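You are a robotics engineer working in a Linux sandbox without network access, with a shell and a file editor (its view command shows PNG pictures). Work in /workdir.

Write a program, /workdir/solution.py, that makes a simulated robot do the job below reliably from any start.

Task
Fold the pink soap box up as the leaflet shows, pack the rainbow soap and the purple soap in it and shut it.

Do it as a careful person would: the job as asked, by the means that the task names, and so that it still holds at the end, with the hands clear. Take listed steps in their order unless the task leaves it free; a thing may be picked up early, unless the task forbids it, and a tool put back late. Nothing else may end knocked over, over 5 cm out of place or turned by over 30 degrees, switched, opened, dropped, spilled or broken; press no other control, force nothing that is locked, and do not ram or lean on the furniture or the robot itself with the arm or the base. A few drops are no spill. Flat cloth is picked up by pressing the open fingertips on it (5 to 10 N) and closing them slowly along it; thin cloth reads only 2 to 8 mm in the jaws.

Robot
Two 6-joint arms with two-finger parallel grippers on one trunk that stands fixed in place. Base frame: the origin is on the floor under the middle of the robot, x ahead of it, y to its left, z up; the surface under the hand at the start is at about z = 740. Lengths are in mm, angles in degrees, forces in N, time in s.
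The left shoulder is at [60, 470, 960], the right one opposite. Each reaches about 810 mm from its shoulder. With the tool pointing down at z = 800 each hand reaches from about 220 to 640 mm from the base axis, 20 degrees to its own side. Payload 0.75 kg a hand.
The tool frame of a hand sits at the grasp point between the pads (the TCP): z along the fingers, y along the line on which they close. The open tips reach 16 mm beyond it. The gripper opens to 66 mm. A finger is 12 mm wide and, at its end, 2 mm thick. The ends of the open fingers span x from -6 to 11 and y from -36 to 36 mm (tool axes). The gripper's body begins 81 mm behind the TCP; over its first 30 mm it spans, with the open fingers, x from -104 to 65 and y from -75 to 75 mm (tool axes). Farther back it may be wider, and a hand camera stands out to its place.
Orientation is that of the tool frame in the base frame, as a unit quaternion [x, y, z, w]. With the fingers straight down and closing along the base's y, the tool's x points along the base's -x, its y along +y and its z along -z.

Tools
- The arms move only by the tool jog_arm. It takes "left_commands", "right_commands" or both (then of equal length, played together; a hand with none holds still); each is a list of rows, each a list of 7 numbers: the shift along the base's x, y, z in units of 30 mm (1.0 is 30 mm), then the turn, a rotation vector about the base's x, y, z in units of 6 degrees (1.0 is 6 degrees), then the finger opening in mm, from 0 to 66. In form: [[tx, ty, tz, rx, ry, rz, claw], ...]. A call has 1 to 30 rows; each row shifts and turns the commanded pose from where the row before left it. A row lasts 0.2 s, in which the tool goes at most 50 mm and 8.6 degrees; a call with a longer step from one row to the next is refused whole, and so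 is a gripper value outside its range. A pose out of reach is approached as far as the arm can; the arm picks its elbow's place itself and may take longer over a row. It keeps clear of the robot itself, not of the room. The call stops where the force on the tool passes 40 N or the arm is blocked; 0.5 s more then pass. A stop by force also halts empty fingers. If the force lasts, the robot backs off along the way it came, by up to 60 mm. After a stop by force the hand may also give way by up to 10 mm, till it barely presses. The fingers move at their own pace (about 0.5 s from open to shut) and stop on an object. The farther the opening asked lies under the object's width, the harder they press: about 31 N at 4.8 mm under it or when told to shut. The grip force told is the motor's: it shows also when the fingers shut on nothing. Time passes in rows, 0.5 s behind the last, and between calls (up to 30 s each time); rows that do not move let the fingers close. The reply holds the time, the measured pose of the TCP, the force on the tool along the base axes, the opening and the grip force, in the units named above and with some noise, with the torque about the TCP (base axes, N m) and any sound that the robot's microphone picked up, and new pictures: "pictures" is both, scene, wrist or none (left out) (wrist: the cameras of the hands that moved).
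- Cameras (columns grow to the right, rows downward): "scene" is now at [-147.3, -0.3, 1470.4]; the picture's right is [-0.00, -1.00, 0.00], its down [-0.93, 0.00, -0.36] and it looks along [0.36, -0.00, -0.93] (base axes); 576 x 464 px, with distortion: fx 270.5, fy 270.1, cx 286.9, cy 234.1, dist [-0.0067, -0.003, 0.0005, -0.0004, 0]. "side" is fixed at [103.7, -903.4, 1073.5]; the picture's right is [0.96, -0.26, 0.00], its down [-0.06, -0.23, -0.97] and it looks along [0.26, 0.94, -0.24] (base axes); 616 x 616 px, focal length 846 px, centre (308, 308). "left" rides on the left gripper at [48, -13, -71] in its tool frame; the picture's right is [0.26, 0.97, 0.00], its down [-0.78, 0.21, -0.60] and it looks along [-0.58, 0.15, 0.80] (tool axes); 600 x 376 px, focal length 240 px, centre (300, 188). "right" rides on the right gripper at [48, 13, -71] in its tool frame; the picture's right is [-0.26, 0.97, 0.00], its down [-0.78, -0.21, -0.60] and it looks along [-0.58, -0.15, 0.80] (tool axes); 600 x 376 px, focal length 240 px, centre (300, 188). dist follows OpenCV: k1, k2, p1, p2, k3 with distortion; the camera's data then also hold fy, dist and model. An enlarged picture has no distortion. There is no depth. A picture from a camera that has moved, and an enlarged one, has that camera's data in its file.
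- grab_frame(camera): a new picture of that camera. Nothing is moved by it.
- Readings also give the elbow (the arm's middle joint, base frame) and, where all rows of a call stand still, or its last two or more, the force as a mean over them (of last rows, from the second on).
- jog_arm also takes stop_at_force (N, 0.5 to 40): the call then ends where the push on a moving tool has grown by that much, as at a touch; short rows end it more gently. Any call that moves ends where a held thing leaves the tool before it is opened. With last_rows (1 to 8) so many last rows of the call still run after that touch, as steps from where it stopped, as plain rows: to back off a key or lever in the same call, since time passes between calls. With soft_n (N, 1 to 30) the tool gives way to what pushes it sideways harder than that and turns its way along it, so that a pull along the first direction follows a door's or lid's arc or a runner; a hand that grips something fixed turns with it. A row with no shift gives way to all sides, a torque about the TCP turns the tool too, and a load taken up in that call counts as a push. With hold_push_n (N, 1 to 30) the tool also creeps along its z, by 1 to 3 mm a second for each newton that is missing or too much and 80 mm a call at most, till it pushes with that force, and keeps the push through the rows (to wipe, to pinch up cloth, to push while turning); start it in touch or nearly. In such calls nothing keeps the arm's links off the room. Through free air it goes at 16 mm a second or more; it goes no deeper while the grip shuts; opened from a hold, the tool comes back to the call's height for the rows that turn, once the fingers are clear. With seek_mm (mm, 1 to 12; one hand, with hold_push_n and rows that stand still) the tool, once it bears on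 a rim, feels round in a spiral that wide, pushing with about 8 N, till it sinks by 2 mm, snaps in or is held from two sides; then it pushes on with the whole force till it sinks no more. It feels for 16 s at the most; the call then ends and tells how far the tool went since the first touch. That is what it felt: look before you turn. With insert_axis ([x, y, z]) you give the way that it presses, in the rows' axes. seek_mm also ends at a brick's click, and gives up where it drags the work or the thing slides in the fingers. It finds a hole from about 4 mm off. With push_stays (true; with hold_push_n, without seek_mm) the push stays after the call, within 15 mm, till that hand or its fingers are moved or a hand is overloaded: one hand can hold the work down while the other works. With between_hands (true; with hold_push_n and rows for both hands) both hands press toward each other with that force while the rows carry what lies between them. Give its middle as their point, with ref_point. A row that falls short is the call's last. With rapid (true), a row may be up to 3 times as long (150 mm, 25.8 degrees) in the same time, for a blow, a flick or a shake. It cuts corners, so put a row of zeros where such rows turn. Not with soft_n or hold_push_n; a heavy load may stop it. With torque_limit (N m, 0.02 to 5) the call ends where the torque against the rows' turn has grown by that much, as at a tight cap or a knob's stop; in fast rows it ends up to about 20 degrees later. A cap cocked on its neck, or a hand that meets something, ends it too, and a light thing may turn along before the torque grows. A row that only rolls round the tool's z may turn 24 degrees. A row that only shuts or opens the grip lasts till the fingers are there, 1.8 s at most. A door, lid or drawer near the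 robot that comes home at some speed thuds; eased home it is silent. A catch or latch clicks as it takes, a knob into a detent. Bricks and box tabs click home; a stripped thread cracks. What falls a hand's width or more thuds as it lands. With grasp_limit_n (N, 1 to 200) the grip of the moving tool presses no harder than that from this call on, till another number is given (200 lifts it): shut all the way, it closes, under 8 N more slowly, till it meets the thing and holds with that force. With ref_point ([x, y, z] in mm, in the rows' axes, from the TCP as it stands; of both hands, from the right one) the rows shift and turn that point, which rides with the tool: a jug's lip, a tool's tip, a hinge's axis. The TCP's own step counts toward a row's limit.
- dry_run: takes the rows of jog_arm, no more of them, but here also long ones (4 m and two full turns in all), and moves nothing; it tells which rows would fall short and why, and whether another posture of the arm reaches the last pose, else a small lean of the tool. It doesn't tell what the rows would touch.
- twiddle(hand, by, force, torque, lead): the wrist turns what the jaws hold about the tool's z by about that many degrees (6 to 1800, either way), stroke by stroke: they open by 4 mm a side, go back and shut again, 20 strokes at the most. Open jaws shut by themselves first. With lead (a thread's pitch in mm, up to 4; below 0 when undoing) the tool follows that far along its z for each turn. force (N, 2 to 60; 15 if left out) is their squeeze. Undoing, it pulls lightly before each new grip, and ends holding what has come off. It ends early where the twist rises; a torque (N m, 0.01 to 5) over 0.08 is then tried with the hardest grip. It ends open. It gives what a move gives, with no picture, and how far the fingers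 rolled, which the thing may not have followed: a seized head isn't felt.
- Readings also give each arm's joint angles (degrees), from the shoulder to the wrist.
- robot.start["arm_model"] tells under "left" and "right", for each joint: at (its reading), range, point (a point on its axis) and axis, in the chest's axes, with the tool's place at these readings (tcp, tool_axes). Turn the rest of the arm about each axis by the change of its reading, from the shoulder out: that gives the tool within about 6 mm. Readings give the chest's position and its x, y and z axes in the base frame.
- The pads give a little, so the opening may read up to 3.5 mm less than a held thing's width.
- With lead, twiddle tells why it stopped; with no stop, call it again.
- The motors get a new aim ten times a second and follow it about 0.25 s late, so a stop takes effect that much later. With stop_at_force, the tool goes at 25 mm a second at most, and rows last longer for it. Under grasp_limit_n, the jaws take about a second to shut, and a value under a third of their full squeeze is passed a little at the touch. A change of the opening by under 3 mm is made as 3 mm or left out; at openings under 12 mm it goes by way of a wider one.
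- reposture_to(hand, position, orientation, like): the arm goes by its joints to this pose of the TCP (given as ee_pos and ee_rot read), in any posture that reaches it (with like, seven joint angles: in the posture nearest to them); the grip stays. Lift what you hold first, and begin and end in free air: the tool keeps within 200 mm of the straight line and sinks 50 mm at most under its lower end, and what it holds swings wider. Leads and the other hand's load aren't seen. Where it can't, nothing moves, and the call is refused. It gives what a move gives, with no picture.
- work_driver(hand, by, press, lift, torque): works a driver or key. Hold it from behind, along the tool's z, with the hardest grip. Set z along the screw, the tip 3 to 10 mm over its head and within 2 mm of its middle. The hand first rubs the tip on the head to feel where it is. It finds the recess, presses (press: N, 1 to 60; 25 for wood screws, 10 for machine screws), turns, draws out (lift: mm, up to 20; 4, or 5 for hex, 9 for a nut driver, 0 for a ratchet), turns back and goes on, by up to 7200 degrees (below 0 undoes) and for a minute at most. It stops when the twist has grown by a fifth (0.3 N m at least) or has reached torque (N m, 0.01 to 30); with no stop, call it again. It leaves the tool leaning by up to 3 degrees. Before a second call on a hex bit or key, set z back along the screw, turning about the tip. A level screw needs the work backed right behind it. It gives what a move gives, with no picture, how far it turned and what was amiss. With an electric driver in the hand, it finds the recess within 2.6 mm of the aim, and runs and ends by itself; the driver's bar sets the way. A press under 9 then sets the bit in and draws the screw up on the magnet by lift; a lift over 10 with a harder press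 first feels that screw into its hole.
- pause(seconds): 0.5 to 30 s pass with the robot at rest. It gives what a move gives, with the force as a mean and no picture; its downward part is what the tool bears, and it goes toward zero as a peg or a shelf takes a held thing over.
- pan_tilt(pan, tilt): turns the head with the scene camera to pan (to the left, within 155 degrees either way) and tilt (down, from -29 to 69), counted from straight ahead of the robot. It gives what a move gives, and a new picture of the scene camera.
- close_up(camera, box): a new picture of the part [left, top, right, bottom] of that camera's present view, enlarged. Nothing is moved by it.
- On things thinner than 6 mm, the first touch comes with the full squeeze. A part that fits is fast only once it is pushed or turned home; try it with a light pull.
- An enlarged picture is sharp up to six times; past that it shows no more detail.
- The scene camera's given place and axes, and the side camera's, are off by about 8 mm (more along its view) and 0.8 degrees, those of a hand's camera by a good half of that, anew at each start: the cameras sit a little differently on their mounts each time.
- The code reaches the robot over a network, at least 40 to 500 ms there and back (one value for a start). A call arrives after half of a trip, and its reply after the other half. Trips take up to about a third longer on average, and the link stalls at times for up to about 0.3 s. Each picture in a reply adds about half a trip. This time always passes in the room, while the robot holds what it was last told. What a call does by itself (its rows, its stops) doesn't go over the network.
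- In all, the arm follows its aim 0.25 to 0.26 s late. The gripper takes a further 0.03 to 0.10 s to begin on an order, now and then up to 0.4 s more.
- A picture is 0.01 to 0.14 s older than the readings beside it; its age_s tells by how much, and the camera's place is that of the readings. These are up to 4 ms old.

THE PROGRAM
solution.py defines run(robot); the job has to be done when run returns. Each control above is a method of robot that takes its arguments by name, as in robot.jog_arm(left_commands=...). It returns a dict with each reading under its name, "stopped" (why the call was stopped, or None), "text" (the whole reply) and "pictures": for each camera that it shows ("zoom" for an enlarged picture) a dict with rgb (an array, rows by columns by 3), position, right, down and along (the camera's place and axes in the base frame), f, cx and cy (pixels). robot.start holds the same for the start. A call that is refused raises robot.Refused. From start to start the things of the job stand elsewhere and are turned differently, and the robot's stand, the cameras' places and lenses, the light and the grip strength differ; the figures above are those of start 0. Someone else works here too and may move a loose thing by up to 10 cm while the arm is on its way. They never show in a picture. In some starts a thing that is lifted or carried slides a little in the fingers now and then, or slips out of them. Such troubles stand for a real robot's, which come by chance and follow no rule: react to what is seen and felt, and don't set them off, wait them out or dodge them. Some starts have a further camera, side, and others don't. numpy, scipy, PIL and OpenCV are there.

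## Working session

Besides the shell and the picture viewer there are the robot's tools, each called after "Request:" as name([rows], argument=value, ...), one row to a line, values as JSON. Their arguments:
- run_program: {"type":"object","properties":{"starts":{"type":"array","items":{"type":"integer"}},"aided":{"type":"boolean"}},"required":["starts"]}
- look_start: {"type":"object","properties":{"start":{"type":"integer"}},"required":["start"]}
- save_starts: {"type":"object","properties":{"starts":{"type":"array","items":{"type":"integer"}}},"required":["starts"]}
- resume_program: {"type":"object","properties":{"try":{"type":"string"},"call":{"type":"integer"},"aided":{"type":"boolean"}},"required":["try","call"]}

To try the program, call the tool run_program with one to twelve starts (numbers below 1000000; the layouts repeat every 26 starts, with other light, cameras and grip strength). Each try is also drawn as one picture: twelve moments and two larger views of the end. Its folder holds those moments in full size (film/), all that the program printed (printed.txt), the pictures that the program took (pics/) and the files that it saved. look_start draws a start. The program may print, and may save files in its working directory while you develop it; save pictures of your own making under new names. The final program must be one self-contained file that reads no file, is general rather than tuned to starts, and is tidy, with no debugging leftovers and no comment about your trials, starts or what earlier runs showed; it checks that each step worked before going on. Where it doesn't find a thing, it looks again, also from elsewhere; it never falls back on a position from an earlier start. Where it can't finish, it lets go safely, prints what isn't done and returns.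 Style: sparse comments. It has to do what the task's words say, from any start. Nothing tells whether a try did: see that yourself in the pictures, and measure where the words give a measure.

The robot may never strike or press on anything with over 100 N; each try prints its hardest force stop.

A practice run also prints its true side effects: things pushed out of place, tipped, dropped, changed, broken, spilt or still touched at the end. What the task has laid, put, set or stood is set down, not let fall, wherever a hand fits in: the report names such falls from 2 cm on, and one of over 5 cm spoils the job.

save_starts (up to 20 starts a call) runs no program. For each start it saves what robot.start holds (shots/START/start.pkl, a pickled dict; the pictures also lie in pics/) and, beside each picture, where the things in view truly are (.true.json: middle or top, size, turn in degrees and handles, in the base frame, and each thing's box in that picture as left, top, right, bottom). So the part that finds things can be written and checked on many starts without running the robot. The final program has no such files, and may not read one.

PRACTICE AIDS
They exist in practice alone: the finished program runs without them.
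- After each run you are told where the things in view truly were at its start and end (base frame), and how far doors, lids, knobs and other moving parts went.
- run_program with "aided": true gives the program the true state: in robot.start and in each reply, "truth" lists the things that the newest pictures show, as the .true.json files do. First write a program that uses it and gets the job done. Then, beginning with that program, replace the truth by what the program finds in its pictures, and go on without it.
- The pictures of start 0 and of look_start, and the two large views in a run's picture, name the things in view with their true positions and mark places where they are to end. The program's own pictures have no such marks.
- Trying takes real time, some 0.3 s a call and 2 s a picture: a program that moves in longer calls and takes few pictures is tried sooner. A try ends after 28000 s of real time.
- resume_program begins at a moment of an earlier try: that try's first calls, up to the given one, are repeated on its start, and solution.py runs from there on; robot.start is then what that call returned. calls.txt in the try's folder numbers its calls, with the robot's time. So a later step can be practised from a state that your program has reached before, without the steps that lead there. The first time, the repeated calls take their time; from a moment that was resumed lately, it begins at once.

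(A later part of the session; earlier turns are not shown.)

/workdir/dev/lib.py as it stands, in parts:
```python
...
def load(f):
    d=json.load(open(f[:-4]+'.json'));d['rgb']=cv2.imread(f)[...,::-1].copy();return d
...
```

```bash
cd /workdir && sed -n 380,720p src/f_job.py
```

```text
            LOG(place, crease.place(arm)); TRUTH("", arm.name)  #DEV
        rig.urge(arm, -crease.out)
        self.robot.pause(seconds=5)
        LOG("bent", crease.place(arm)); TRUTH("", arm.name)  #DEV
        rig.move(arm, crease.pose(45, 30, -4), crease.pose(64, 30), speed=8, load=NO_FORCE)

    def swing_up(self, arm, crease):
        """Raises the wall with its bent top between the fingers, and stops short of the ears."""
        self.rig.move(arm, crease.pose(70, 42), speed=12, claw=crease.opening, free=True)
        if self.angles["front wall"] < 9:
            self.pry(arm, crease, 12, crease.length, 40)
        else:
            self.overfold(arm, crease, 83, 5, 7)
        self.rig.move(arm, crease.pose(40, 22), crease.pose(46, 68), speed=8, load=NO_FORCE)

    def roll_in(self, arm, crease):
        """Takes the curled wall between the fingers, draws it down into the box and squeezes till the tabs click."""
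        rig = self.rig
        pose, opening = crease.straddle(*ROLL_IN[0])
        rig.travel(arm, pose, claw=opening)
        for places in ROLL_IN[1:]:
            pose, opening = crease.straddle(*places)
            miss = rig.servo(arm, pose, 12, opening, 2, 3)
            LOG(places, crease.out @ (arm.pose.p - pose.p), arm.pose.p[2] - pose.p[2], arm.width - opening, rig.servoed); TRUTH("", arm.name)  #DEV
            if miss > 11:
                raise Failed("the front wall jams")
        clicks = 0
        for middle, lean, opening in [(-9, 0, 24), (-7, 0, 0), (-5, 15, 0), (-4, 0, 0), (-5, 15, 0), (-4, -6, 0)] * 3:
            pose = Pose(crease.origin + crease.vector(middle, 9), crease.leaning(lean))
            with suppress(Slipped):
                clicks += rig.send({arm: arm.rows([pose], 3, opening, -14 * UP) + arm.stay(2)})["text"].count("click")
            LOG("rock", middle, lean, arm.pose.p[2] - TABLE, arm.width, clicks); TRUTH("", arm.name)  #DEV
            if clicks >= 2:
                break
        upright = Pose(crease.origin + crease.vector(-4, 9), crease.leaning(0))
        rig.send({arm: arm.rows([upright], 6, load=NO_FORCE) + arm.stay(3, claw=30) + arm.rows([upright.shifted(0, 0, 70)], 15)})
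        if not clicks:
            raise Failed("the tabs didn't click")
        return clicks

    def flap_stage(self):
        lid = lambda box, roll: Crease(box, "back wall", roll, 40, length=156.6)
        flap = lambda box, roll: Crease(box, "lid flap", roll, 40)
        ways = {}
        for roll in ROLLS:
            crease = lid(ORIGIN, roll)
            ways[roll] = [(crease.pose(168, 70), 40, NO_FORCE), (crease.pose(165, 0), 40, crease.vector(-9, 3)),
                          (crease.pose(112, 96), 40, crease.vector(-8, -5)),
                          *[(*flap(ORIGIN, roll).straddle(step[:2], step[2:4]), crease.vector(*step[4:])) for step in LEVER[1::2]]]

        def perform(arm, chosen):
            (roll, hold), = chosen
            self.set_to(arm, ways[roll][0][0], 40, hold, "lid flap")
            reach = 4.0
            for _ in range(4):
                if self.angles.setdefault("lid flap", 0) < 25:
                    self.pry(arm, lid(self.box, roll), 9, 125, 50)
                self.lever_flap(arm, flap(self.box, roll), reach)
                self.angles.update({"back wall": 6, "lid": 8})
                self.locate(arm, {"lid flap": 58})
                if self.angles["lid flap"] > 54:
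                    return
                reach -= min(5, (60 - self.angles["lid flap"]) / 2)
            raise Failed("the lid flap doesn't stay up")

        return Stage("lid flap", [Part(ways, product((0, -22, 22), (15, 5, 25)))], {"lid flap": 60}, perform)

    def lever_flap(self, arm, crease, reach):
        """One finger presses the lid down while the other bends the flap up behind it."""
        rig, again = self.rig, self.angles["lid flap"] >= 25
        steps = np.array([(26, 45, -36, 45, 0, 0), (24, 14, -38, 10, 0, 0), *LEVER[-2:]] if again else LEVER, float)
        steps = np.r_[steps, [(reach, 20, -38, 3, -4, -18)]]
        pose, opening = crease.straddle(steps[0, :2], steps[0, 2:4])
        rig.move(arm, pose, speed=8, claw=opening)
        for a, b in zip(steps, steps[1:]):
            rows = []
            for step in np.linspace(a, b, int(np.abs(a - b)[:4].max() / 4) + 2)[1:]:
                pose, opening = crease.straddle(step[:2], step[2:4])
                rows += arm.rows([pose], 10, claw=opening, load=crease.vector(*step[4:]))
            with suppress(Slipped):
                rig.send({arm: rows})
            LOG("lever", b[:4], crease.out @ (arm.pose.p - pose.p), arm.pose.p[2] - pose.p[2], arm.width - opening); TRUTH("", arm.name)  #DEV
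        self.robot.pause(seconds=4)
        rig.move(arm, arm.target.shifted(0, 0, 15), crease.pose(0, 70), speed=10, claw=40, load=NO_FORCE)

    # Packing and shutting

    def choose_grip(self, name):
        """The easiest arm and grip for a soap, with the hand's poses for taking and for laying it."""
        options = []
        for arm, (lean, roll), half_turn, yaw in product(self.rig.arms, SOAP_GRIPS, (0, 180), (90, -90)):
            grip = Pose((0, 0, 0), turn(UP, half_turn)) * soap_grip(lean, roll)
            place = soap_place(SOAP_PLACES[name], yaw) * soap_grip(lean, roll)
            take = self.soaps[name] * grip
            way = take.to(self.box * place)
            keys = [(take.step(k * way).shifted(0, 0, 45 - TABLE), 66, NO_FORCE) for k in np.linspace(0, 1, 7)]
            turning = np.linalg.norm(way[3:])
            if turning < 2.7:
                effort = self.planner.hardest(arm, np.zeros((1, 3)), keys, 1.3)[0]
                options.append((effort + turning / 30 + lean / (700 if roll else 150), arm, grip, place))
        cost, *choice = min(options, key=lambda option: option[0])
        if not np.isfinite(cost):
            raise Failed(f"the {name} is out of reach")
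        LOG("grip", cost, choice[0].name, np.degrees(np.arccos(-choice[1].R[2, 2])), np.degrees((self.soaps[name] * choice[1]).to(self.box * choice[2])[5]))  #DEV
        return choice

    def pack(self, name):
        rig = self.rig
        if name not in self.soaps:
            raise Failed(f"the {name} isn't seen")
        arm, grip, place = self.choose_grip(name)
        rig.park(rig.other(arm))
        for _ in range(3):
            rig.travel(arm, self.soaps[name] * grip.shifted(0, 0, 15) * Pose((0, 0, -60)), claw=66)
            before, found = self.soaps[name], find_soap(rig.look(arm), name, self.soaps[name], 110)
            if found is None:
                raise Failed(f"the {name} isn't where it was seen")
            if abs(wrap(found.yaw - before.yaw)) > 90:
                found = found * Pose((0, 0, 0), turn(UP, 180))
            self.soaps[name] = found
            if np.linalg.norm(found.p - before.p) < 20:
                break
        SOAPLOG(name, found)  #DEV
        take = self.soaps[name] * grip
        rig.move(arm, take.shifted(0, 0, 25), speed=15, free=True)
        rig.send({arm: arm.rows([take], 5) + arm.stay(4, claw=0)})
        LOG("soap grip", arm.width)  #DEV
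        if not 45 < arm.width < 54:
            raise Failed(f"the hand missed the {name}")
        self.in_hand = grip.inv()
        rig.move(arm, take.shifted(0, 0, CARRY_HEIGHT), speed=15, free=True)
        try:
            self.bring(arm, place)
        except Slipped:
            raise
        except Failed:
            rig.move(arm, take.shifted(0, 0, CARRY_HEIGHT))
            self.lay(arm, take)
            raise
        self.lay(arm, self.box * place)
        found = find_soap(rig.look(arm), name, self.box * place * grip.inv(), 30)
        SOAPLOG(name, found)  #DEV
        if not (found and self.lies_right(found)):
            raise Failed(f"the {name} doesn't lie right in the box")
        self.packed.add(name)

    def bring(self, arm, place):
        """Carries the soap level to its place over the box, and looks whether the box is still there."""
        for _ in range(3):
            before = self.box
            self.rig.move(arm, (before * place).shifted(0, 0, CARRY_HEIGHT), free=True)
            if arm.width < 45:
                raise Slipped("the soap slipped")
            self.locate(arm)
            if np.linalg.norm(self.box.p - before.p) < 12:
                return
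        raise Failed("the box keeps moving")

    def lay(self, arm, pose):
        self.rig.move(arm, pose.shifted(0, 0, 42), pose.shifted(0, 0, 8), speed=8)
        self.rig.move(arm, pose.shifted(0, 0, -3), speed=4, load=-3 * UP)
        clear = pose.shifted(0, 0, 25)
        self.rig.send({arm: arm.stay(2, claw=57, load=NO_FORCE) + arm.rows([clear, clear * Pose((0, 0, -50))], 10)})
        self.in_hand = None

    def lies_right(self, soap):
        corners = (self.box.inv() * soap)(list(product((-32, 32), (-25, 25), [0])))
        return (np.abs(corners[:, :2] - (0, 5)) < (73, 43)).all()

    def push_lid(self, arm, crease, steps, force):
        rows = []
        for a, b in zip(steps, steps[1:]):
            for step in np.linspace(a, b, 5)[1:]:
                pose, opening, inward = on_lid(crease, *step)
                rows += arm.rows([pose], 6, opening, force * (inward - crease.out * (b[0] < 35)))
        self.rig.send({arm: rows})
        LOG("lid", steps[-1], self.box.R.T @ (arm.pose.p - pose.p), arm.width); TRUTH("", arm.name)  #DEV

    def raise_lid(self, front, back, crease):
        """The back hand pushes the lid up until it stays half open, while the front hand holds the box down by the soaps."""
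        rig, pressing = self.rig, self.box * ON_SOAPS
        rig.move(front, pressing.shifted(0, 0, 15), free=True)
        rig.send({front: front.rows([pressing], 4) + front.stay(4, load=-18 * UP)})
        rig.move(back, crease.pose(165, 80), crease.pose(158, 14), claw=0, free=True)
        rig.move(back, crease.pose(145, 4), crease.pose(125, 4), speed=4, load=crease.vector(-3, 0))
        self.push_lid(back, crease, LIFT_LID, 3)
        self.robot.pause(seconds=3)
        self.push_lid(back, crease, [LIFT_LID[-1], TIP_LID[0]], 0)
        rig.send({front: front.stay(3, load=NO_FORCE) + front.rows([pressing.shifted(0, 0, 8), pressing.shifted(0, 0, 35)], 8)})

    def tip_lid(self, front, back, crease, roll):
        """The back hand brings the lid most of the way down, while the front hand keeps the box from sliding."""
        rig = self.rig
        rig.move(front, self.box * at_front(-72, 65, roll), self.box * at_front(-68, 25, roll), speed=12, claw=0, free=True)
        rig.move(front, self.box * at_front(-55, 25, roll), speed=4)
        self.push_lid(back, crease, TIP_LID, 4)

    def tuck(self, front, back, crease, roll):
        """The front hand bends the flap in past the wall, and the back hand lowers the lid."""
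        rig, rearward = self.rig, self.box.R[:, 1]
        at = lambda y, z: self.box * at_front(y, z, roll)
        rig.move(front, at(-66, 28), speed=6)
        for further in (0, 3, 6):
            rig.move(front, at(-69, 65), speed=6, free=True)
            rig.move(front, at(-65, 61), speed=3, free=True)
            for y, z, push, lift in TUCK:
                rig.move(front, at(y + further * (y > -45), z), speed=3, load=push * rearward + lift * UP)
                LOG("tuck", self.box.inv()(front.pose.p)[1:], self.box.R.T @ (back.pose.p - back.target.p)); TRUTH("", front.name)  #DEV
            rig.urge(front, rearward, 1)
            rig.move(front, load=front.load + 4 * UP)
            LOG("urged", self.box.inv()(front.pose.p)[1:]); TRUTH("", front.name)  #DEV
            self.push_lid(back, crease, [TIP_LID[-1], LID_IN], 10)
            short = rig.urge(back, -UP, 3)
            LOG("sink", short, self.box.inv()(front.pose.p)[1:], back.force); TRUTH("", front.name)  #DEV
            rig.move(front, at(-52, 48), speed=2, load=NO_FORCE)
            rig.move(front, at(-66, 52), speed=5)
            LOG("off", self.box.R.T @ (back.pose.p - back.target.p)); TRUTH("", front.name)  #DEV
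            if rig.urge(back, -UP, 1) < 1:
                return
            self.push_lid(back, crease, [LID_IN, TIP_LID[-1]], 2)
        raise Failed("the flap doesn't go in")

    def shut(self, front, roll, back_roll):
        rig, back = self.rig, self.rig.other(front)
        stations = {front: self.box * OVER_SOAPS, back: behind_lid(self.box, back_roll).pose(90, 125) * ASIDE}
        for arm in sorted(stations, key=lambda arm: np.linalg.norm(arm.target.p - self.box.p)):
            rig.travel(arm, stations[arm], claw=60)
        self.locate(back, {name: self.angles[name] for name in ("back wall", "lid") if self.angles["back wall"] > 15})
        crease, swing = behind_lid(self.box, back_roll), self.angles["back wall"] + self.angles["lid"]
        if swing < 160:
            self.locate(front)
            if swing < 60:
                self.raise_lid(front, back, crease)
            else:
                rig.move(back, on_lid(crease, *TIP_LID[0])[0], free=True)
            self.tip_lid(front, back, crease, roll)
            self.tuck(front, back, crease, roll)
        rig.move(front, self.box * at_front(-110, 90, roll))
        if swing >= 160:
            rig.move(back, on_lid(crease, *LID_IN)[0].shifted(crease.vector(12, 30)), free=True)
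        self.push_lid(back, crease, [LID_IN, LID_SHUT], 12)
        short = rig.urge(back, -UP, 0)
        LOG("pressed", short, back.force); TRUTH("", front.name)  #DEV
        self.robot.pause(seconds=5)
        rig.move(back, back.target.shifted(crease.vector(6, 10)), back.target.shifted(crease.vector(20, 80)), speed=8, load=NO_FORCE)
        if short > 5:
            raise Failed("the lid doesn't go down")

    def packing_stage(self):
        places = {(lean, roll, yaw): [(soap_place(x, yaw) * soap_grip(lean, roll), 57, NO_FORCE) for x in SOAP_PLACES.values()]
                  for (lean, roll), yaw in product(SOAP_GRIPS, (90, -90))}
        tucks = {roll: [(OVER_SOAPS, 60, NO_FORCE), (ON_SOAPS, 60, -18 * UP), (at_front(-70, 25, roll), 0, NO_FORCE),
                        (at_front(-40, 45, roll), 0, vec(0, 10, 0))] for roll in ROLLS}
        pushes = {}
        for roll in ROLLS:
            crease = behind_lid(ORIGIN, roll)
            pushes[roll] = [(crease.pose(90, 125) * ASIDE, 64, NO_FORCE), (crease.pose(165, 80), 0, NO_FORCE), (crease.pose(145, 4), 0, NO_FORCE)]
            for step in (*LIFT_LID[1::2], TIP_LID[-1], LID_SHUT):
                pose, opening, inward = on_lid(crease, *step)
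                pushes[roll].append((pose, opening, 8 * inward))
        nearer = "right" if sum(soap.p[1] - self.box.p[1] for soap in self.soaps.values()) <= 0 else "left"
        states = [{"back wall": wall, "lid": lid} for wall, lid in ((5, 10), (28, 14), (52, 20), (52, 42), (85, 84), (87, 96))]

        def perform(arm, ways):
            for name in sorted(set(SOAP_PLACES) - self.packed):
                self.rig.travel(arm, self.box * OVER_SOAPS, claw=66)
                self.locate(arm)
                self.pack(name)
            CHECK("packed", self)  #DEV
            self.shut(arm, ways[1][0], ways[2][0])
            self.robot.pause(seconds=5)
            self.survey()
            if self.angles["back wall"] + self.angles["lid"] < 179:
                raise Failed("the lid doesn't stay shut")

        return Stage("soaps and lid", [Part(places), Part(tucks), Part(pushes, by_helper=True)], {}, perform, states, [nearer])

    # The whole

    def withdraw(self):
        """Lets go of whatever is held or pressed, and rises clear."""
        for arm in sorted(self.rig.arms, key=lambda arm: arm.load[2] < -10):
            arm.give_in()
            pose, opening = arm.pose, min(66, arm.width + 12) if arm.width > 0.9 else 0
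            with suppress(Failed, self.robot.Refused):
                rows = arm.stay(3, claw=opening)
                if pose.p[2] < TABLE + 90:
                    rows += arm.rows([pose * Pose((0, 0, -15)), (pose * Pose((0, 0, -40))).shifted(0, 0, 40)], 10)
                self.rig.send({arm: rows})
        self.held_at = self.in_hand = None

    def persist(self, action):
        for tries_left in range(5, -1, -1):
            try:
                if tries_left < 5:
                    self.survey()
                return action()
            except (Failed, self.robot.Refused) as trouble:
                LOG("TROUBLE", str(trouble)[:200]); TRUTH("", "left"); GIVE_UP()  #DEV
                self.withdraw()
                if not tries_left:
                    raise Failed(str(trouble)) from None

    def advance(self, stages):
        """Slides the box to where one of the stages is easy, and does that one."""
        for slides in range(8):
            stage, choice, slide = self.planner.plan(stages, self.box, self.angles, 0.05 * slides)
            if choice:
                worker = choice[0]
                helper = self.rig.other(worker)
                self.rig.park(helper)
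                self.states = stage.states
                stage.perform(*choice)
                self.states = [{}]
                self.rig.park(worker)
                if self.held_at:
                    self.let_go(helper)
                return stage
            LOG("slide", slide[0].label, [(*b.p[:2], b.yaw) for b in slide[1][::len(slide[1]) - 1]], len(slide[1]))  #DEV
            (self.carry if isinstance(slide[0], Grip) else self.drag)(*slide)
        raise Failed(f"the box can't be brought into place for the {stage.name}")

    def work(self):
        if not self.done:
            self.persist(self.prepare)
            self.done.append("measuring")
            CHECK("ready", self)  #DEV
        hands = "left", "right"
        for group in (lambda: map(self.side_stage, hands), lambda: [self.front_stage()], lambda: map(self.wing_stage, hands),
                      lambda: [self.flap_stage()], lambda: [self.packing_stage()]):
            while stages := [stage for stage in group() if stage.name not in self.done]:
                self.done.append(self.persist(lambda: self.advance(stages)).name)
                CHECK(self.done[-1].replace(" ", "_"), self)  #DEV
```

```bash
cd /workdir && ls start0/pics runs | tail -40 && ls runs/093_start22 | head -50 && cat runs/093_start22/printed.txt | head -40
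```

```text
084_start10
085_start0
085_start12
085_start13
085_start16
085_start18
085_start22
085_start25
085_start5
085_start6
085_start7
086_start12
087_start12
088_start12
089_start12
090_start12
091_start12
092_start12
093_start0
093_start1
093_start14
093_start16
093_start19
093_start21
093_start22
093_start24
093_start3
093_start5
093_start6
093_start8

start0/pics:
000_left.json
000_left.png
000_right.json
000_right.png
000_scene.json
000_scene.png
000_side.json
000_side.png
calls.txt
ck_curled.pkl
ck_front_wall.pkl
ck_left_lid_wing.pkl
ck_left_side.pkl
ck_lid_flap.pkl
ck_packed.pkl
ck_ready.pkl
ck_right_lid_wing.pkl
ck_right_side.pkl
ck_soaps_and_lid.pkl
film
film.png
log.txt
o0046.jpg
o0046.pkl
o0056.jpg
o0056.pkl
o0067.jpg
o0067.pkl
o0077.jpg
o0077.pkl
o0087.jpg
o0087.pkl
o0097.jpg
o0097.pkl
o0099.jpg
o0099.pkl
o0104.jpg
o0104.pkl
o0120.jpg
o0120.pkl
o0127.jpg
o0127.pkl
o0135.jpg
o0135.pkl
o0148.jpg
o0148.pkl
o0159.jpg
o0159.pkl
o0164.jpg
o0164.pkl
o0166.jpg
o0166.pkl
o0168.jpg
o0168.pkl
o0173.jpg
o0173.pkl
o0190.jpg
o0190.pkl
```

View /workdir/start0/pics/000_side.png

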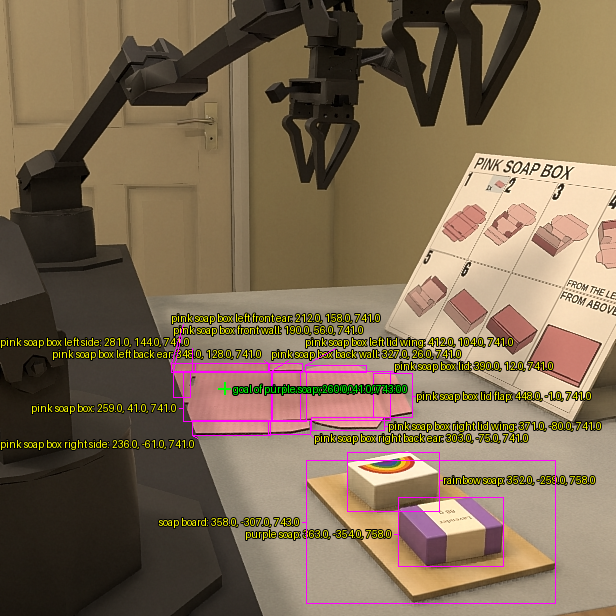

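```bash
cd /workdir && grep -n "STOP\|TROUBLE" runs/093_start*/log.txt | cut -c1-220; echo; grep -n -B14 -A6 "force on" runs/093_start22/log.txt | cut -c1-230 | head -60
```

```text
runs/093_start0/log.txt:164:#327 STOP stopped in row 1 (left hand): the held thing left the tool; the commanded pose is now the  True
runs/093_start0/log.txt:166:#331 STOP stopped in row 2 (left hand): the held thing left the tool; the commanded pose is now the  True
runs/093_start0/log.txt:168:#336 STOP stopped in row 2 (left hand): the held thing left the tool; the commanded pose is now the  True
runs/093_start0/log.txt:170:#341 STOP stopped in row 1 (left hand): the held thing left the tool; the commanded pose is now the  True
runs/093_start1/log.txt:172:#332 STOP stopped in row 1 (left hand): the held thing left the tool; the commanded pose is now the  True
runs/093_start1/log.txt:174:#336 STOP stopped in row 2 (left hand): the held thing left the tool; the commanded pose is now the  True
runs/093_start1/log.txt:176:#341 STOP stopped in row 1 (left hand): the held thing left the tool; the commanded pose is now the  True
runs/093_start14/log.txt:158:#312 STOP stopped in row 2 (left hand): the held thing left the tool; the commanded pose is now the  True
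runs/093_start14/log.txt:160:#315 STOP stopped in row 2 (left hand): the held thing left the tool; the commanded pose is now the  True
runs/093_start16/log.txt:144:#296 STOP stopped in row 1 (left hand): the held thing left the tool; the commanded pose is now the  True
runs/093_start16/log.txt:145:#299 STOP stopped in row 1 (left hand): the held thing left the tool; the commanded pose is now the  True
runs/093_start19/log.txt:142:#291 STOP stopped in row 2 (left hand): the held thing left the tool; the commanded pose is now the  True
runs/093_start19/log.txt:144:#294 STOP stopped in row 2 (left hand): the held thing left the tool; the commanded pose is now the  True
runs/093_start19/log.txt:146:#297 STOP stopped in row 1 (left hand): the held thing left the tool; the commanded pose is now the  True
runs/093_start21/log.txt:148:#304 STOP stopped in row 2 (left hand): the held thing left the tool; the commanded pose is now the  True
runs/093_start21/log.txt:150:#309 STOP stopped in row 2 (left hand): the held thing left the tool; the commanded pose is now the  True
runs/093_start22/log.txt:160:#283 STOP stopped in row 2 (right hand): the force on the tool passed its limit at 45 N (the reading True
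runs/093_start22/log.txt:161:#284 TROUBLE stopped in row 2 (right hand): the force on the tool passed its limit at 45 N (the readings are from after the stop); the commanded pose is now the measured one |  at [332. 178. 
runs/093_start24/log.txt:158:#302 STOP stopped in row 2 (left hand): the held thing left the tool; the commanded pose is now the  True
runs/093_start24/log.txt:161:#308 STOP stopped in row 1 (left hand): the held thing left the tool; the commanded pose is now the  True
runs/093_start3/log.txt:140:#287 STOP stopped in row 2 (left hand): the held thing left the tool; the commanded pose is now the  True
runs/093_start3/log.txt:143:#295 STOP stopped in row 3 (left hand): the held thing left the tool; the commanded pose is now the  True
runs/093_start5/log.txt:138:#281 STOP stopped in row 2 (left hand): the held thing left the tool; the commanded pose is now the  True
runs/093_start6/log.txt:140:#281 STOP stopped in row 2 (left hand): the held thing left the tool; the commanded pose is now the  True
runs/093_start6/log.txt:142:#286 STOP stopped in row 2 (left hand): the held thing left the tool; the commanded pose is now the  True
runs/093_start6/log.txt:143:#287 STOP stopped in row 2 (left hand): the held thing left the tool; the commanded pose is now the  True
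runs/093_start6/log.txt:145:#289 STOP stopped in row 1 (left hand): the held thing left the tool; the commanded pose is now the  True
runs/093_start8/log.txt:138:#289 STOP stopped in row 2 (left hand): the held thing left the tool; the commanded pose is now the  True
runs/093_start8/log.txt:141:#296 STOP stopped in row 1 (right hand): the force on the tool passed its limit at 45 N (the reading True
runs/093_start8/log.txt:142:#297 TROUBLE stopped in row 1 (right hand): the force on the tool passed its limit at 45 N (the readings are from after the stop); the commanded pose is now the measured one |  {WT:97.5 IW:46.

146-#255 [73 0 12] [73.4  0.8] |  {IW:0.20 WT:4.9 FW:-0.10}
147-#257 [71.5 8 8] [72.2  6.2] |  {IW:1.4 WT:7.0 FW:2.7}
148-#259 [70 15 3] [70.9 13.5] |  {IW:4.3 WT:10.3 FW:5.1}
149-#261 [66 23 -4] [67.3 20.7] |  {IW:8.8 WT:15.5 FW:7.1}
150-#263 [60 27 -8] [63.9 26.5] |  {IW:13.3 WT:20.8}
151-#265 [51 29 -6] [44.1 31.5] |  {WT:66.6 FW:0.10}
152-#267 [38 29 3] [32.6 29.6] |  {IW:9.9 WT:80.0 FW:5.6}
153-#269 [26 27 10] [18.7 27.1] |  {WT:114}
154-#271 bent [18.7 27.1] |  {IW:8.3 FW:3.5 WT:117}
155-#275 locate left [[106 1.00] [103 1.00]] [-1.7 -2.5] {front wall:3.3 wall top:67.4} [[35464 3.3 67.4] [35415 10.4 59.8] [35436 5.7 65.0]] |  {IW:1.5 FW:1.3 WT:67.1} err [ 6.1 -2.5 -1.2]
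156-#278 table [5.3 1.1] [-1.7  4.8 20.8]
157-#280 press right [  1.8   3.4 -28.8] [-3.  -5.2 33.6]
158-#281 press right [  1.8   3.4 -26.8] [ -7.1 -12.4  29.2]
159-#282 press right [  2.8   5.3 -26.8] [ -4.3 -11.5  37.4]
160:#283 STOP stopped in row 2 (right hand): the force on the tool passed its limit at 45 N (the reading True
161:#284 TROUBLE stopped in row 2 (right hand): the force on the tool passed its limit at 45 N (the readings are from after the stop); the commanded pose is now the measured one |  at [332. 178. 152.   0.]
162-#291 find_box 0.98 [357 204 152]
163-#291 find_box 1.0 [345 180 152]
164-#291 find_box 1.1 [342 177 152]
165-#291 states [[13374 53.1] [14935 2.2] [14972 0]]
166-#291 soap rainbow soap 15 [ 420.8 -122.7  767. ] 115
167-#291 soap purple soap 5 [ 326.6 -158.7  767. ] 108
```

```bash
cd /workdir && grep -n -B14 -A6 "force on" runs/093_start8/log.txt | cut -c1-230 | head -50; grep -h "end t" runs/093_start*/log.txt
```

```text
127-#255 press right [  0.   0. -14.] [ 2.4  0.6 14.8]
128-#256 press right [  0.    0.  -24.3] [ 4.7  7.3 22.3]
129-#257 press right [  0.    0.  -28.9] [ 4.   9.5 28.6]
130-#261 [[62 31] [34 51]] -0.54 -0.35 -1.6 [1.2 2] |  {BW:0.10} at [345. 163. 153.   0.]
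131-#265 [[42 30] [14 51]] 1.3 -1.1 0.90 [0.89 2] |  {WT:75.0}
132-#269 [[28 30] [0 55]] 0.61 -1.8 1.3 [1.4 2] |  {WT:79.1 FW:59.6}
133-#272 [[17 31] [-11 58]] -0.51 1.1 0.00 [1.8 1] |  {WT:71.4 FW:71.3 RFE:84.9 RS:80.4}
134-#275 [[8 31] [-20 58]] 0.46 0.37 0.20 [3.0 1] |  {WT:66.2 BW:1.6 FW:83.3 LFE:91.0 RFE:90.9}
135-#278 [[4 31] [-25 54]] 0.71 -0.56 -0.51 [4.7 1] |  {WT:64.3 FW:91.4 LFE:104 RFE:104 LS:79.9}
136-#281 [[4 28] [-27 46]] -0.48 0.12 1.2 [9.3 1] |  {BW:0.20 IW:12.3 FW:92.5 LFE:106 RFE:107 LS:81.0} at [344. 161. 153.   0.]
137-#285 [[3 24] [-28 37]] 0.30 3.0 1.3 [14.5 2] |  {WT:65.7 IW:27.5 LFE:105 LS:82.9 RS:83.0}
138-#289 STOP stopped in row 2 (left hand): the held thing left the tool; the commanded pose is now the  True
139-#290 [[3 20] [-27 29]] 3.7 -3.3 -0.02 [8.5 2] |  {WT:88.9 IW:36.0 FW:85.4 LFE:89.1 RFE:89.1 LS:88.9 RS:88.9}
140-#294 [[2 17] [-24 22]] 2.9 -2.0 -1.1 [5.6 2] |  {WT:96.2 IW:40.7 FW:90.7 LFE:90.1 RFE:90.0 LS:90.0 RS:90.0}
141:#296 STOP stopped in row 1 (right hand): the force on the tool passed its limit at 45 N (the reading True
142:#297 TROUBLE stopped in row 1 (right hand): the force on the tool passed its limit at 45 N (the readings are from after the stop); the commanded pose is now the measured one |  {WT:97.5 IW:46.7 FW:89.7}
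143-#302 LAG right [ 0.4 -0.1 -8.7]
144-#304 find_box 1.1 [348 159 153]
145-#304 find_box 1.1 [348 159 153]
146-#304 find_box 1.0 [357 174 153]
147-#304 states [[15129 47.5] [15140 44.5 52.3] [14595 85.1 79.0 99.0]]
148-#304 soap rainbow soap 10 [ 339.2 -289.6  767. ] -29.0
#582 end t 1180 real 2102
#578 end t 1159 real 2020
#556 end t 1253 real 2182
#539 end t 1083 real 1845
#528 end t 1195 real 2106
#548 end t 1164 real 2122
#621 end t 1268 real 2262
#551 end t 1195 real 2047
#539 end t 1253 real 2174
#521 end t 1022 real 1875
#539 end t 1138 real 1987
#591 end t 1247 real 2069
```

```bash
cd /workdir && ls shots | head -30; python3 - <<'E'
import json,glob
f=sorted(glob.glob('shots/0/pics/*scene*.true.json'))[0]
t=json.load(open(f))
t=t['things'] if isinstance(t,dict) else t
for x in t[:6]: print(json.dumps(x)[:500])
print(len(t))
E
ls runs/093_start0 | grep -v "^o0\|^ck_"; tail -22 runs/093_start0/log.txt | cut -c1-220
```

```text
0
1
10
11
12
13
14
15
16
17
18
19
2
20
21
22
23
24
25
26
3
32
4
42
5
58
6
7
8
9
{"name": "pink soap box", "centre": [259.0, 41.0, 741.0], "size": [173.0, 103.0, 3.0], "yaw": -102.0, "tilt": 0, "foot_top_z": [740.0, 743.0], "box": [242, 179, 305, 209]}
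{"name": "rainbow soap", "centre": [352.0, -259.0, 758.0], "size": [64.0, 50.0, 24.0], "yaw": -169.0, "tilt": 0, "foot_top_z": [746.0, 770.0], "box": [360, 158, 383, 181]}
{"name": "pink soap box inside", "top": [260.0, 41.0, 743.0], "size": [146.0, 66.0], "yaw": -102.0}
{"name": "purple soap", "centre": [363.0, -354.0, 758.0], "size": [64.0, 50.0, 24.0], "yaw": -176.0, "tilt": 0, "foot_top_z": [746.0, 770.0], "box": [389, 155, 412, 177]}
{"name": "pink soap box lid", "centre": [390.0, 12.0, 741.0], "moves": "turns", "axis": [-0.22, -0.98, 0.0], "pivot": [344.0, 23.0, 741.0], "now": -0.0, "shut_open": [90.0, 0.0], "box": [256, 147, 312, 179]}
{"name": "pink soap box back wall", "centre": [327.0, 26.0, 741.0], "moves": "turns", "axis": [-0.22, -0.98, 0.0], "pivot": [309.0, 30.0, 741.0], "now": -0.0, "shut_open": [90.0, 0.0], "box": [252, 169, 308, 189]}
16
calls.txt
film
film.png
log.txt
pics
printed.txt
solution.py
#556 tuck [-52.4  54.2] [ 1.6 -1.  -2.2] |  {LF:88.2}
#558 tuck [-45.2  50. ] [ 1.7 -1.1 -2.4] |  {LF:106}
#560 tuck [-38.7  46.5] [ 2.  -0.9 -2.5] |  {LF:117 LID:67.1 BW:89.6}
#562 urged [-38.1  46.6] | 
#564 lid [89 78 38 30] [4.1 0.8 4.7] 63.7 |  {LF:110 LID:76.8 BW:88.6} at [414.  -8.   5.   0.]
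#566 sink -4.6 [-42.5  41. ] [ 1.5  5.7 14.4] |  {LF:104 LID:89.1 BW:85.0 LBE:88.9 RBE:88.9}
#569 off [ -1.6   3.7 -12.6] |  {BW:87.8 LID:95.4 LF:84.1 LBE:92.2 RBE:91.7 LLW:99.8} at [408.  -5.   4.   0.]
#572 lid [89 91 36 22] [-1.1  3.8 -1.3] 64.0 |  {BW:90.9 LID:93.2 RBE:92.7 LF:87.2 LS:90.0 RS:89.9}
#573 pressed -1.3 [-8.2 11.6 17.1] | 
#581 find_box 0.28 [444 -21.0 61.8]
#581 find_box 0.46 [423 -12.0 61.8]
#581 find_box 0.66 [402 -9.0 19.8]
#581 find_box 0.85 [399 -3.0 1.8]
#581 find_box 1.2 [399 3.0 4.8]
#581 find_box 1.2 [399 3.0 4.8]
#581 states [[1794 35.7 12.0] [4459 85.2 5.3] [4406 86.6 4.2] [5102 85.6 95.9] [5108 85.3 98.8]]
#581 soap rainbow soap 78 [ 309.4 -439.7  767. ] 10.0
#581 soap purple soap 71 [403.  77. 767.] 94.0
#581 survey err [-5.4  2.   0.2] at [406.   1.   4.   0.]
#581 == soaps_and_lid t 1180 real 2098
#582 final
#582 end t 1180 real 2102
```

View /workdir/runs/093_start0/film.png

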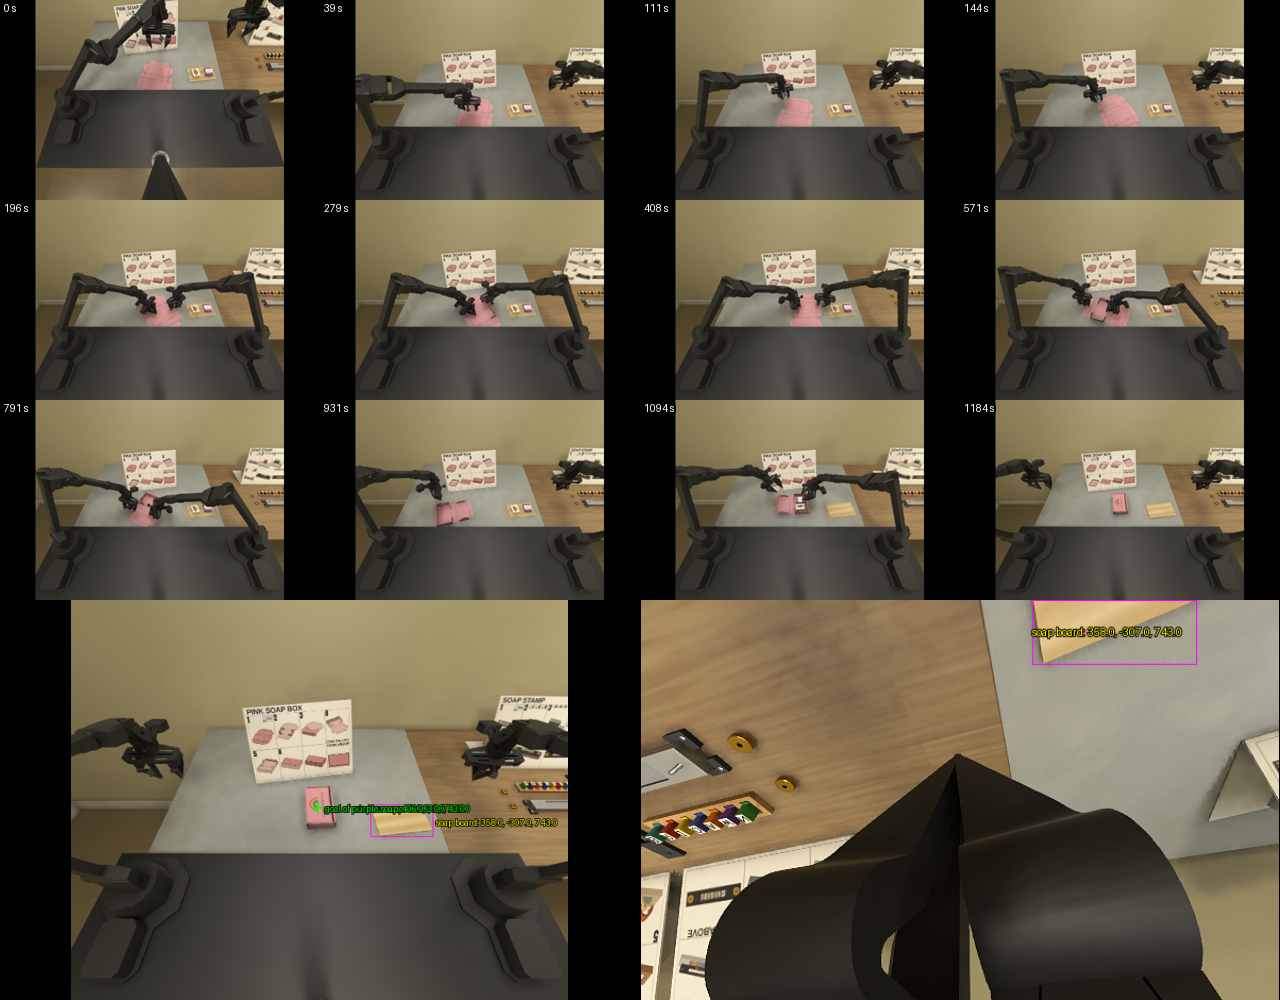

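```bash
cd /workdir && for s in 0 5 6 16 22 1 3 8 14 19 21 24; do echo -n "$s: "; grep -o "LLW:[0-9.]*" runs/093_start$s/log.txt | tr '\n' ' ' | sed 's/LLW://g'; echo -n " || "; grep -o "RLW:[0-9.]*" runs/093_start$s/log.txt | tr '\n' ' '| sed 's/RLW://g'; echo; done; grep -h "lid wing:" runs/093_start{0,5,6}/log.txt | cut -c1-200
```

```text
0: 44.0 15.4 172 101 99.8  || 48.2 20.2 172 99.9 
5: 46.2 21.2 172 100  || 6.9 171 98.9 
6: 49.8 20.8 172 100 172 103 102  || 52.2 25.4 172 100 
16: 52.4 22.8 172 100  || 55.4 21.9 172 99.8 
22: 47.8 22.5 172 100  || 54.8 24.2 172 100 
1: 55.3 23.7 172 100 98.6  || 50.6 25.1 166 95.9 95.0 
3: 45.9 20.3 172 101 100  || 54.9 25.3 168 98.0 96.9 
8: 53.8 22.8 172 101  || 55.8 23.0 172 101 
14: 48.8 22.0 172 101  || 60.8 25.9 171 99.9 
19: 51.3 21.5 172 101  || 50.9 25.0 172 100 
21: 52.6 25.6 172 101 99.7  || 59.7 22.8 172 100 
24: 1.0 46.9 20.9 172 101  || 8.8 166 96.4 
#390 locate left [[114 1.00] [111 1.00]] [-2.7 -0. ] {right lid wing:21.6}  |  {RLW:20.2} err [-6.8  1.2  0.2]
#397 locate left [[77 1.00] [77 1.00]] [-0.4  0.2] {right lid wing:100}  |  {RLW:99.9} err [-7.2  1.4  0. ]
#436 locate left [[26 0.99] [29 1.00]] [-9.6  2.8] {left lid wing:10.0}  |  {LLW:15.4} err [-4.2 -1.6 -0.7]
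#443 locate left [[30 1.00] [29 1.00]] [-2.4 -0.8] {left lid wing:100}  |  {LLW:101} err [-5.6 -1.3  0.9]
#333 locate left [[104 1.00] [104 1.00]] [-2.6 -0.8] {right lid wing:11.8}  |  err [-1.4  4.3  0.4]
#340 locate left [[61 0.99] [62 0.98]] [-1.4 -1.5] {right lid wing:100}  |  {RLW:98.9} err [-2.8  3.8  0. ]
#376 locate left [[35 0.98] [40 1.00]] [-5.8 -1.8] {left lid wing:16.2}  |  {LLW:21.2} err [-1.1  2.1  0.1]
#383 locate left [[39 1.00] [39 1.00]] [ 1.  -0.8] {left lid wing:100}  |  {LLW:100} err [-0.1  1.4  0.2]
#336 locate left [[196 1.00] [199 1.00]] [-11.8  -1.5] {left lid wing:13.3}  |  {LLW:20.8} err [-10.9  -2.4  -0.4]
#343 locate left [[152 1.00] [154 1.00]] [1.8 1.5] {left lid wing:85.9}  |  {LLW:100} err [-9.2 -0.8 -0.3]
#351 locate left [[130 1.00] [127 1.00]] [-0.8 -0.2] {left lid wing:103}  |  {LLW:103} err [-10.   -1.1  -0.2]
#389 locate left [[123 1.00] [125 1.00]] [-0.8 -2.2] {right lid wing:26.1}  |  {RLW:25.4} err [-8.8 -0.9 -0.1]
#396 locate left [[86 0.99] [89 0.99]] [0.6 0.6] {right lid wing:100}  |  {RLW:100} err [-8.2  0.8  0.2]
```

```bash
cd /workdir && for s in 0 5 6 16 22 1 3 8 14 19 21 24; do echo "$s: $(grep -h -B1 "urged" runs/093_start$s/log.txt | cut -c6-70 | tr '\n' ' ') $(grep -h " sink " runs/093_start$s/log.txt | cut -c6-100)"; done; grep -h " press " runs/093_start*/log.txt | python3 -c "
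import sys,re,numpy as np
F=[]
for l in sys.stdin:
    v=re.findall(r'\[([^\]]*)\]',l); F.append(np.linalg.norm(np.array(v[1].split(),float)))
F=np.array(F); print(len(F),np.percentile(F,[50,90,95,99,100]),(F>36).sum())"
```

```text
0: tuck [-38.7  46.5] [ 2.  -0.9 -2.5] |  {LF:117 LID:67.1 BW:89.6} urged [-38.1  46.6] |   sink -4.6 [-42.5  41. ] [ 1.5  5.7 14.4] |  {LF:104 LID:89.1 BW:85.0 LBE:88.9 RBE:88.9}
5: tuck [-40.7  45.8] [-2.  -2.6 -2.9] |  {LF:111} urged [-38.4  45.5] |  {LF:116}  sink 1.3 [-41.1  43.5] [-6.9 12.6 15.8] | 
6: tuck [-39.9  47.3] [ 1.3 -0.7 -2.3] |  {LF:110} urged [-38.7  48.3] |  {LF:113}  sink -3.2 [-39.9  45.3] [-5.  12.6 14.6] | 
16: tuck [-40.6  45. ] [-1.6 -0.9 -1.3] |  {LF:101} urged [-39.9  45.2] |  {LF:103}  sink -2.7 [-38.1  45.8] [-4.3 10.1 10.8] | 
22: tuck [-40.6  47.3] [ 2.1 -2.6 -2.6] |  {LF:108} urged [-39.2  48.2] |  {LF:112}  sink -1.4 [-40.3  44.7] [-5.6 10.3 14.4] |  {LF:109 LID:83.8 BW:85.4}
1: tuck [-42.4  42.9] [-2.6 -3.3 -0.2] |  {LF:97.9} urged [-41.2  43.2] |  {LF:101} at [391.  26.   1.   0.]  sink -4.8 [-39.   43.8] [-5.3  9.5  7.7] |  {LF:89.8}
3: tuck [-39.8  46.5] [-0.8 -1.5 -0.9] |  {LF:108} urged [-39.4  46.5] |  {LF:109}  sink -2.0 [-38.2  46.1] [-3.3  9.7 11.5] | 
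8: tuck [-40.   46.3] [-1.4 -0.2 -3.4] |  {LF:110} urged [-38.9  46.7] |  {LF:113}  sink -5.9 [-40.5  46.1] [-6.2 11.1 11.5] | 
14: tuck [-41.2  44.7] [ 0.8 -1.7 -2.1] |  {LF:107} urged [-40.   45.3] |  {LF:110} at [381.  46.  -9.   0.]  sink -1.6 [-40.8  43. ] [-4.3  9.8 12.1] | 
19: tuck [-41.2  45.8] [-1.2 -3.4 -1.2] |  {LF:103} urged [-39.6  46.5] |  {LF:107}  sink -2.1 [-38.6  46.5] [-5.2 10.9 10.7] | 
21: tuck [-41.   46.7] [-2.8 -1.8 -2.3] |  {LF:106} urged [-39.6  46.7] |  {LF:109}  sink -3.1 [-39.4  47. ] [-4.8 11.2 10.7] |  {LF:88.0 LID:87.3} at [389.  17.   0.   0.]
24: tuck [-40.1  46.1] [-3.2 -0.9 -2.3] |  {LF:107} urged [-39.3  46. ] |  {LF:108}  sink -3.4 [-38.8  45.9] [-4.6  9.5 12.3] | 
561 [28.33372549 33.42887973 34.48956364 36.69462415 39.55072692] 9
```

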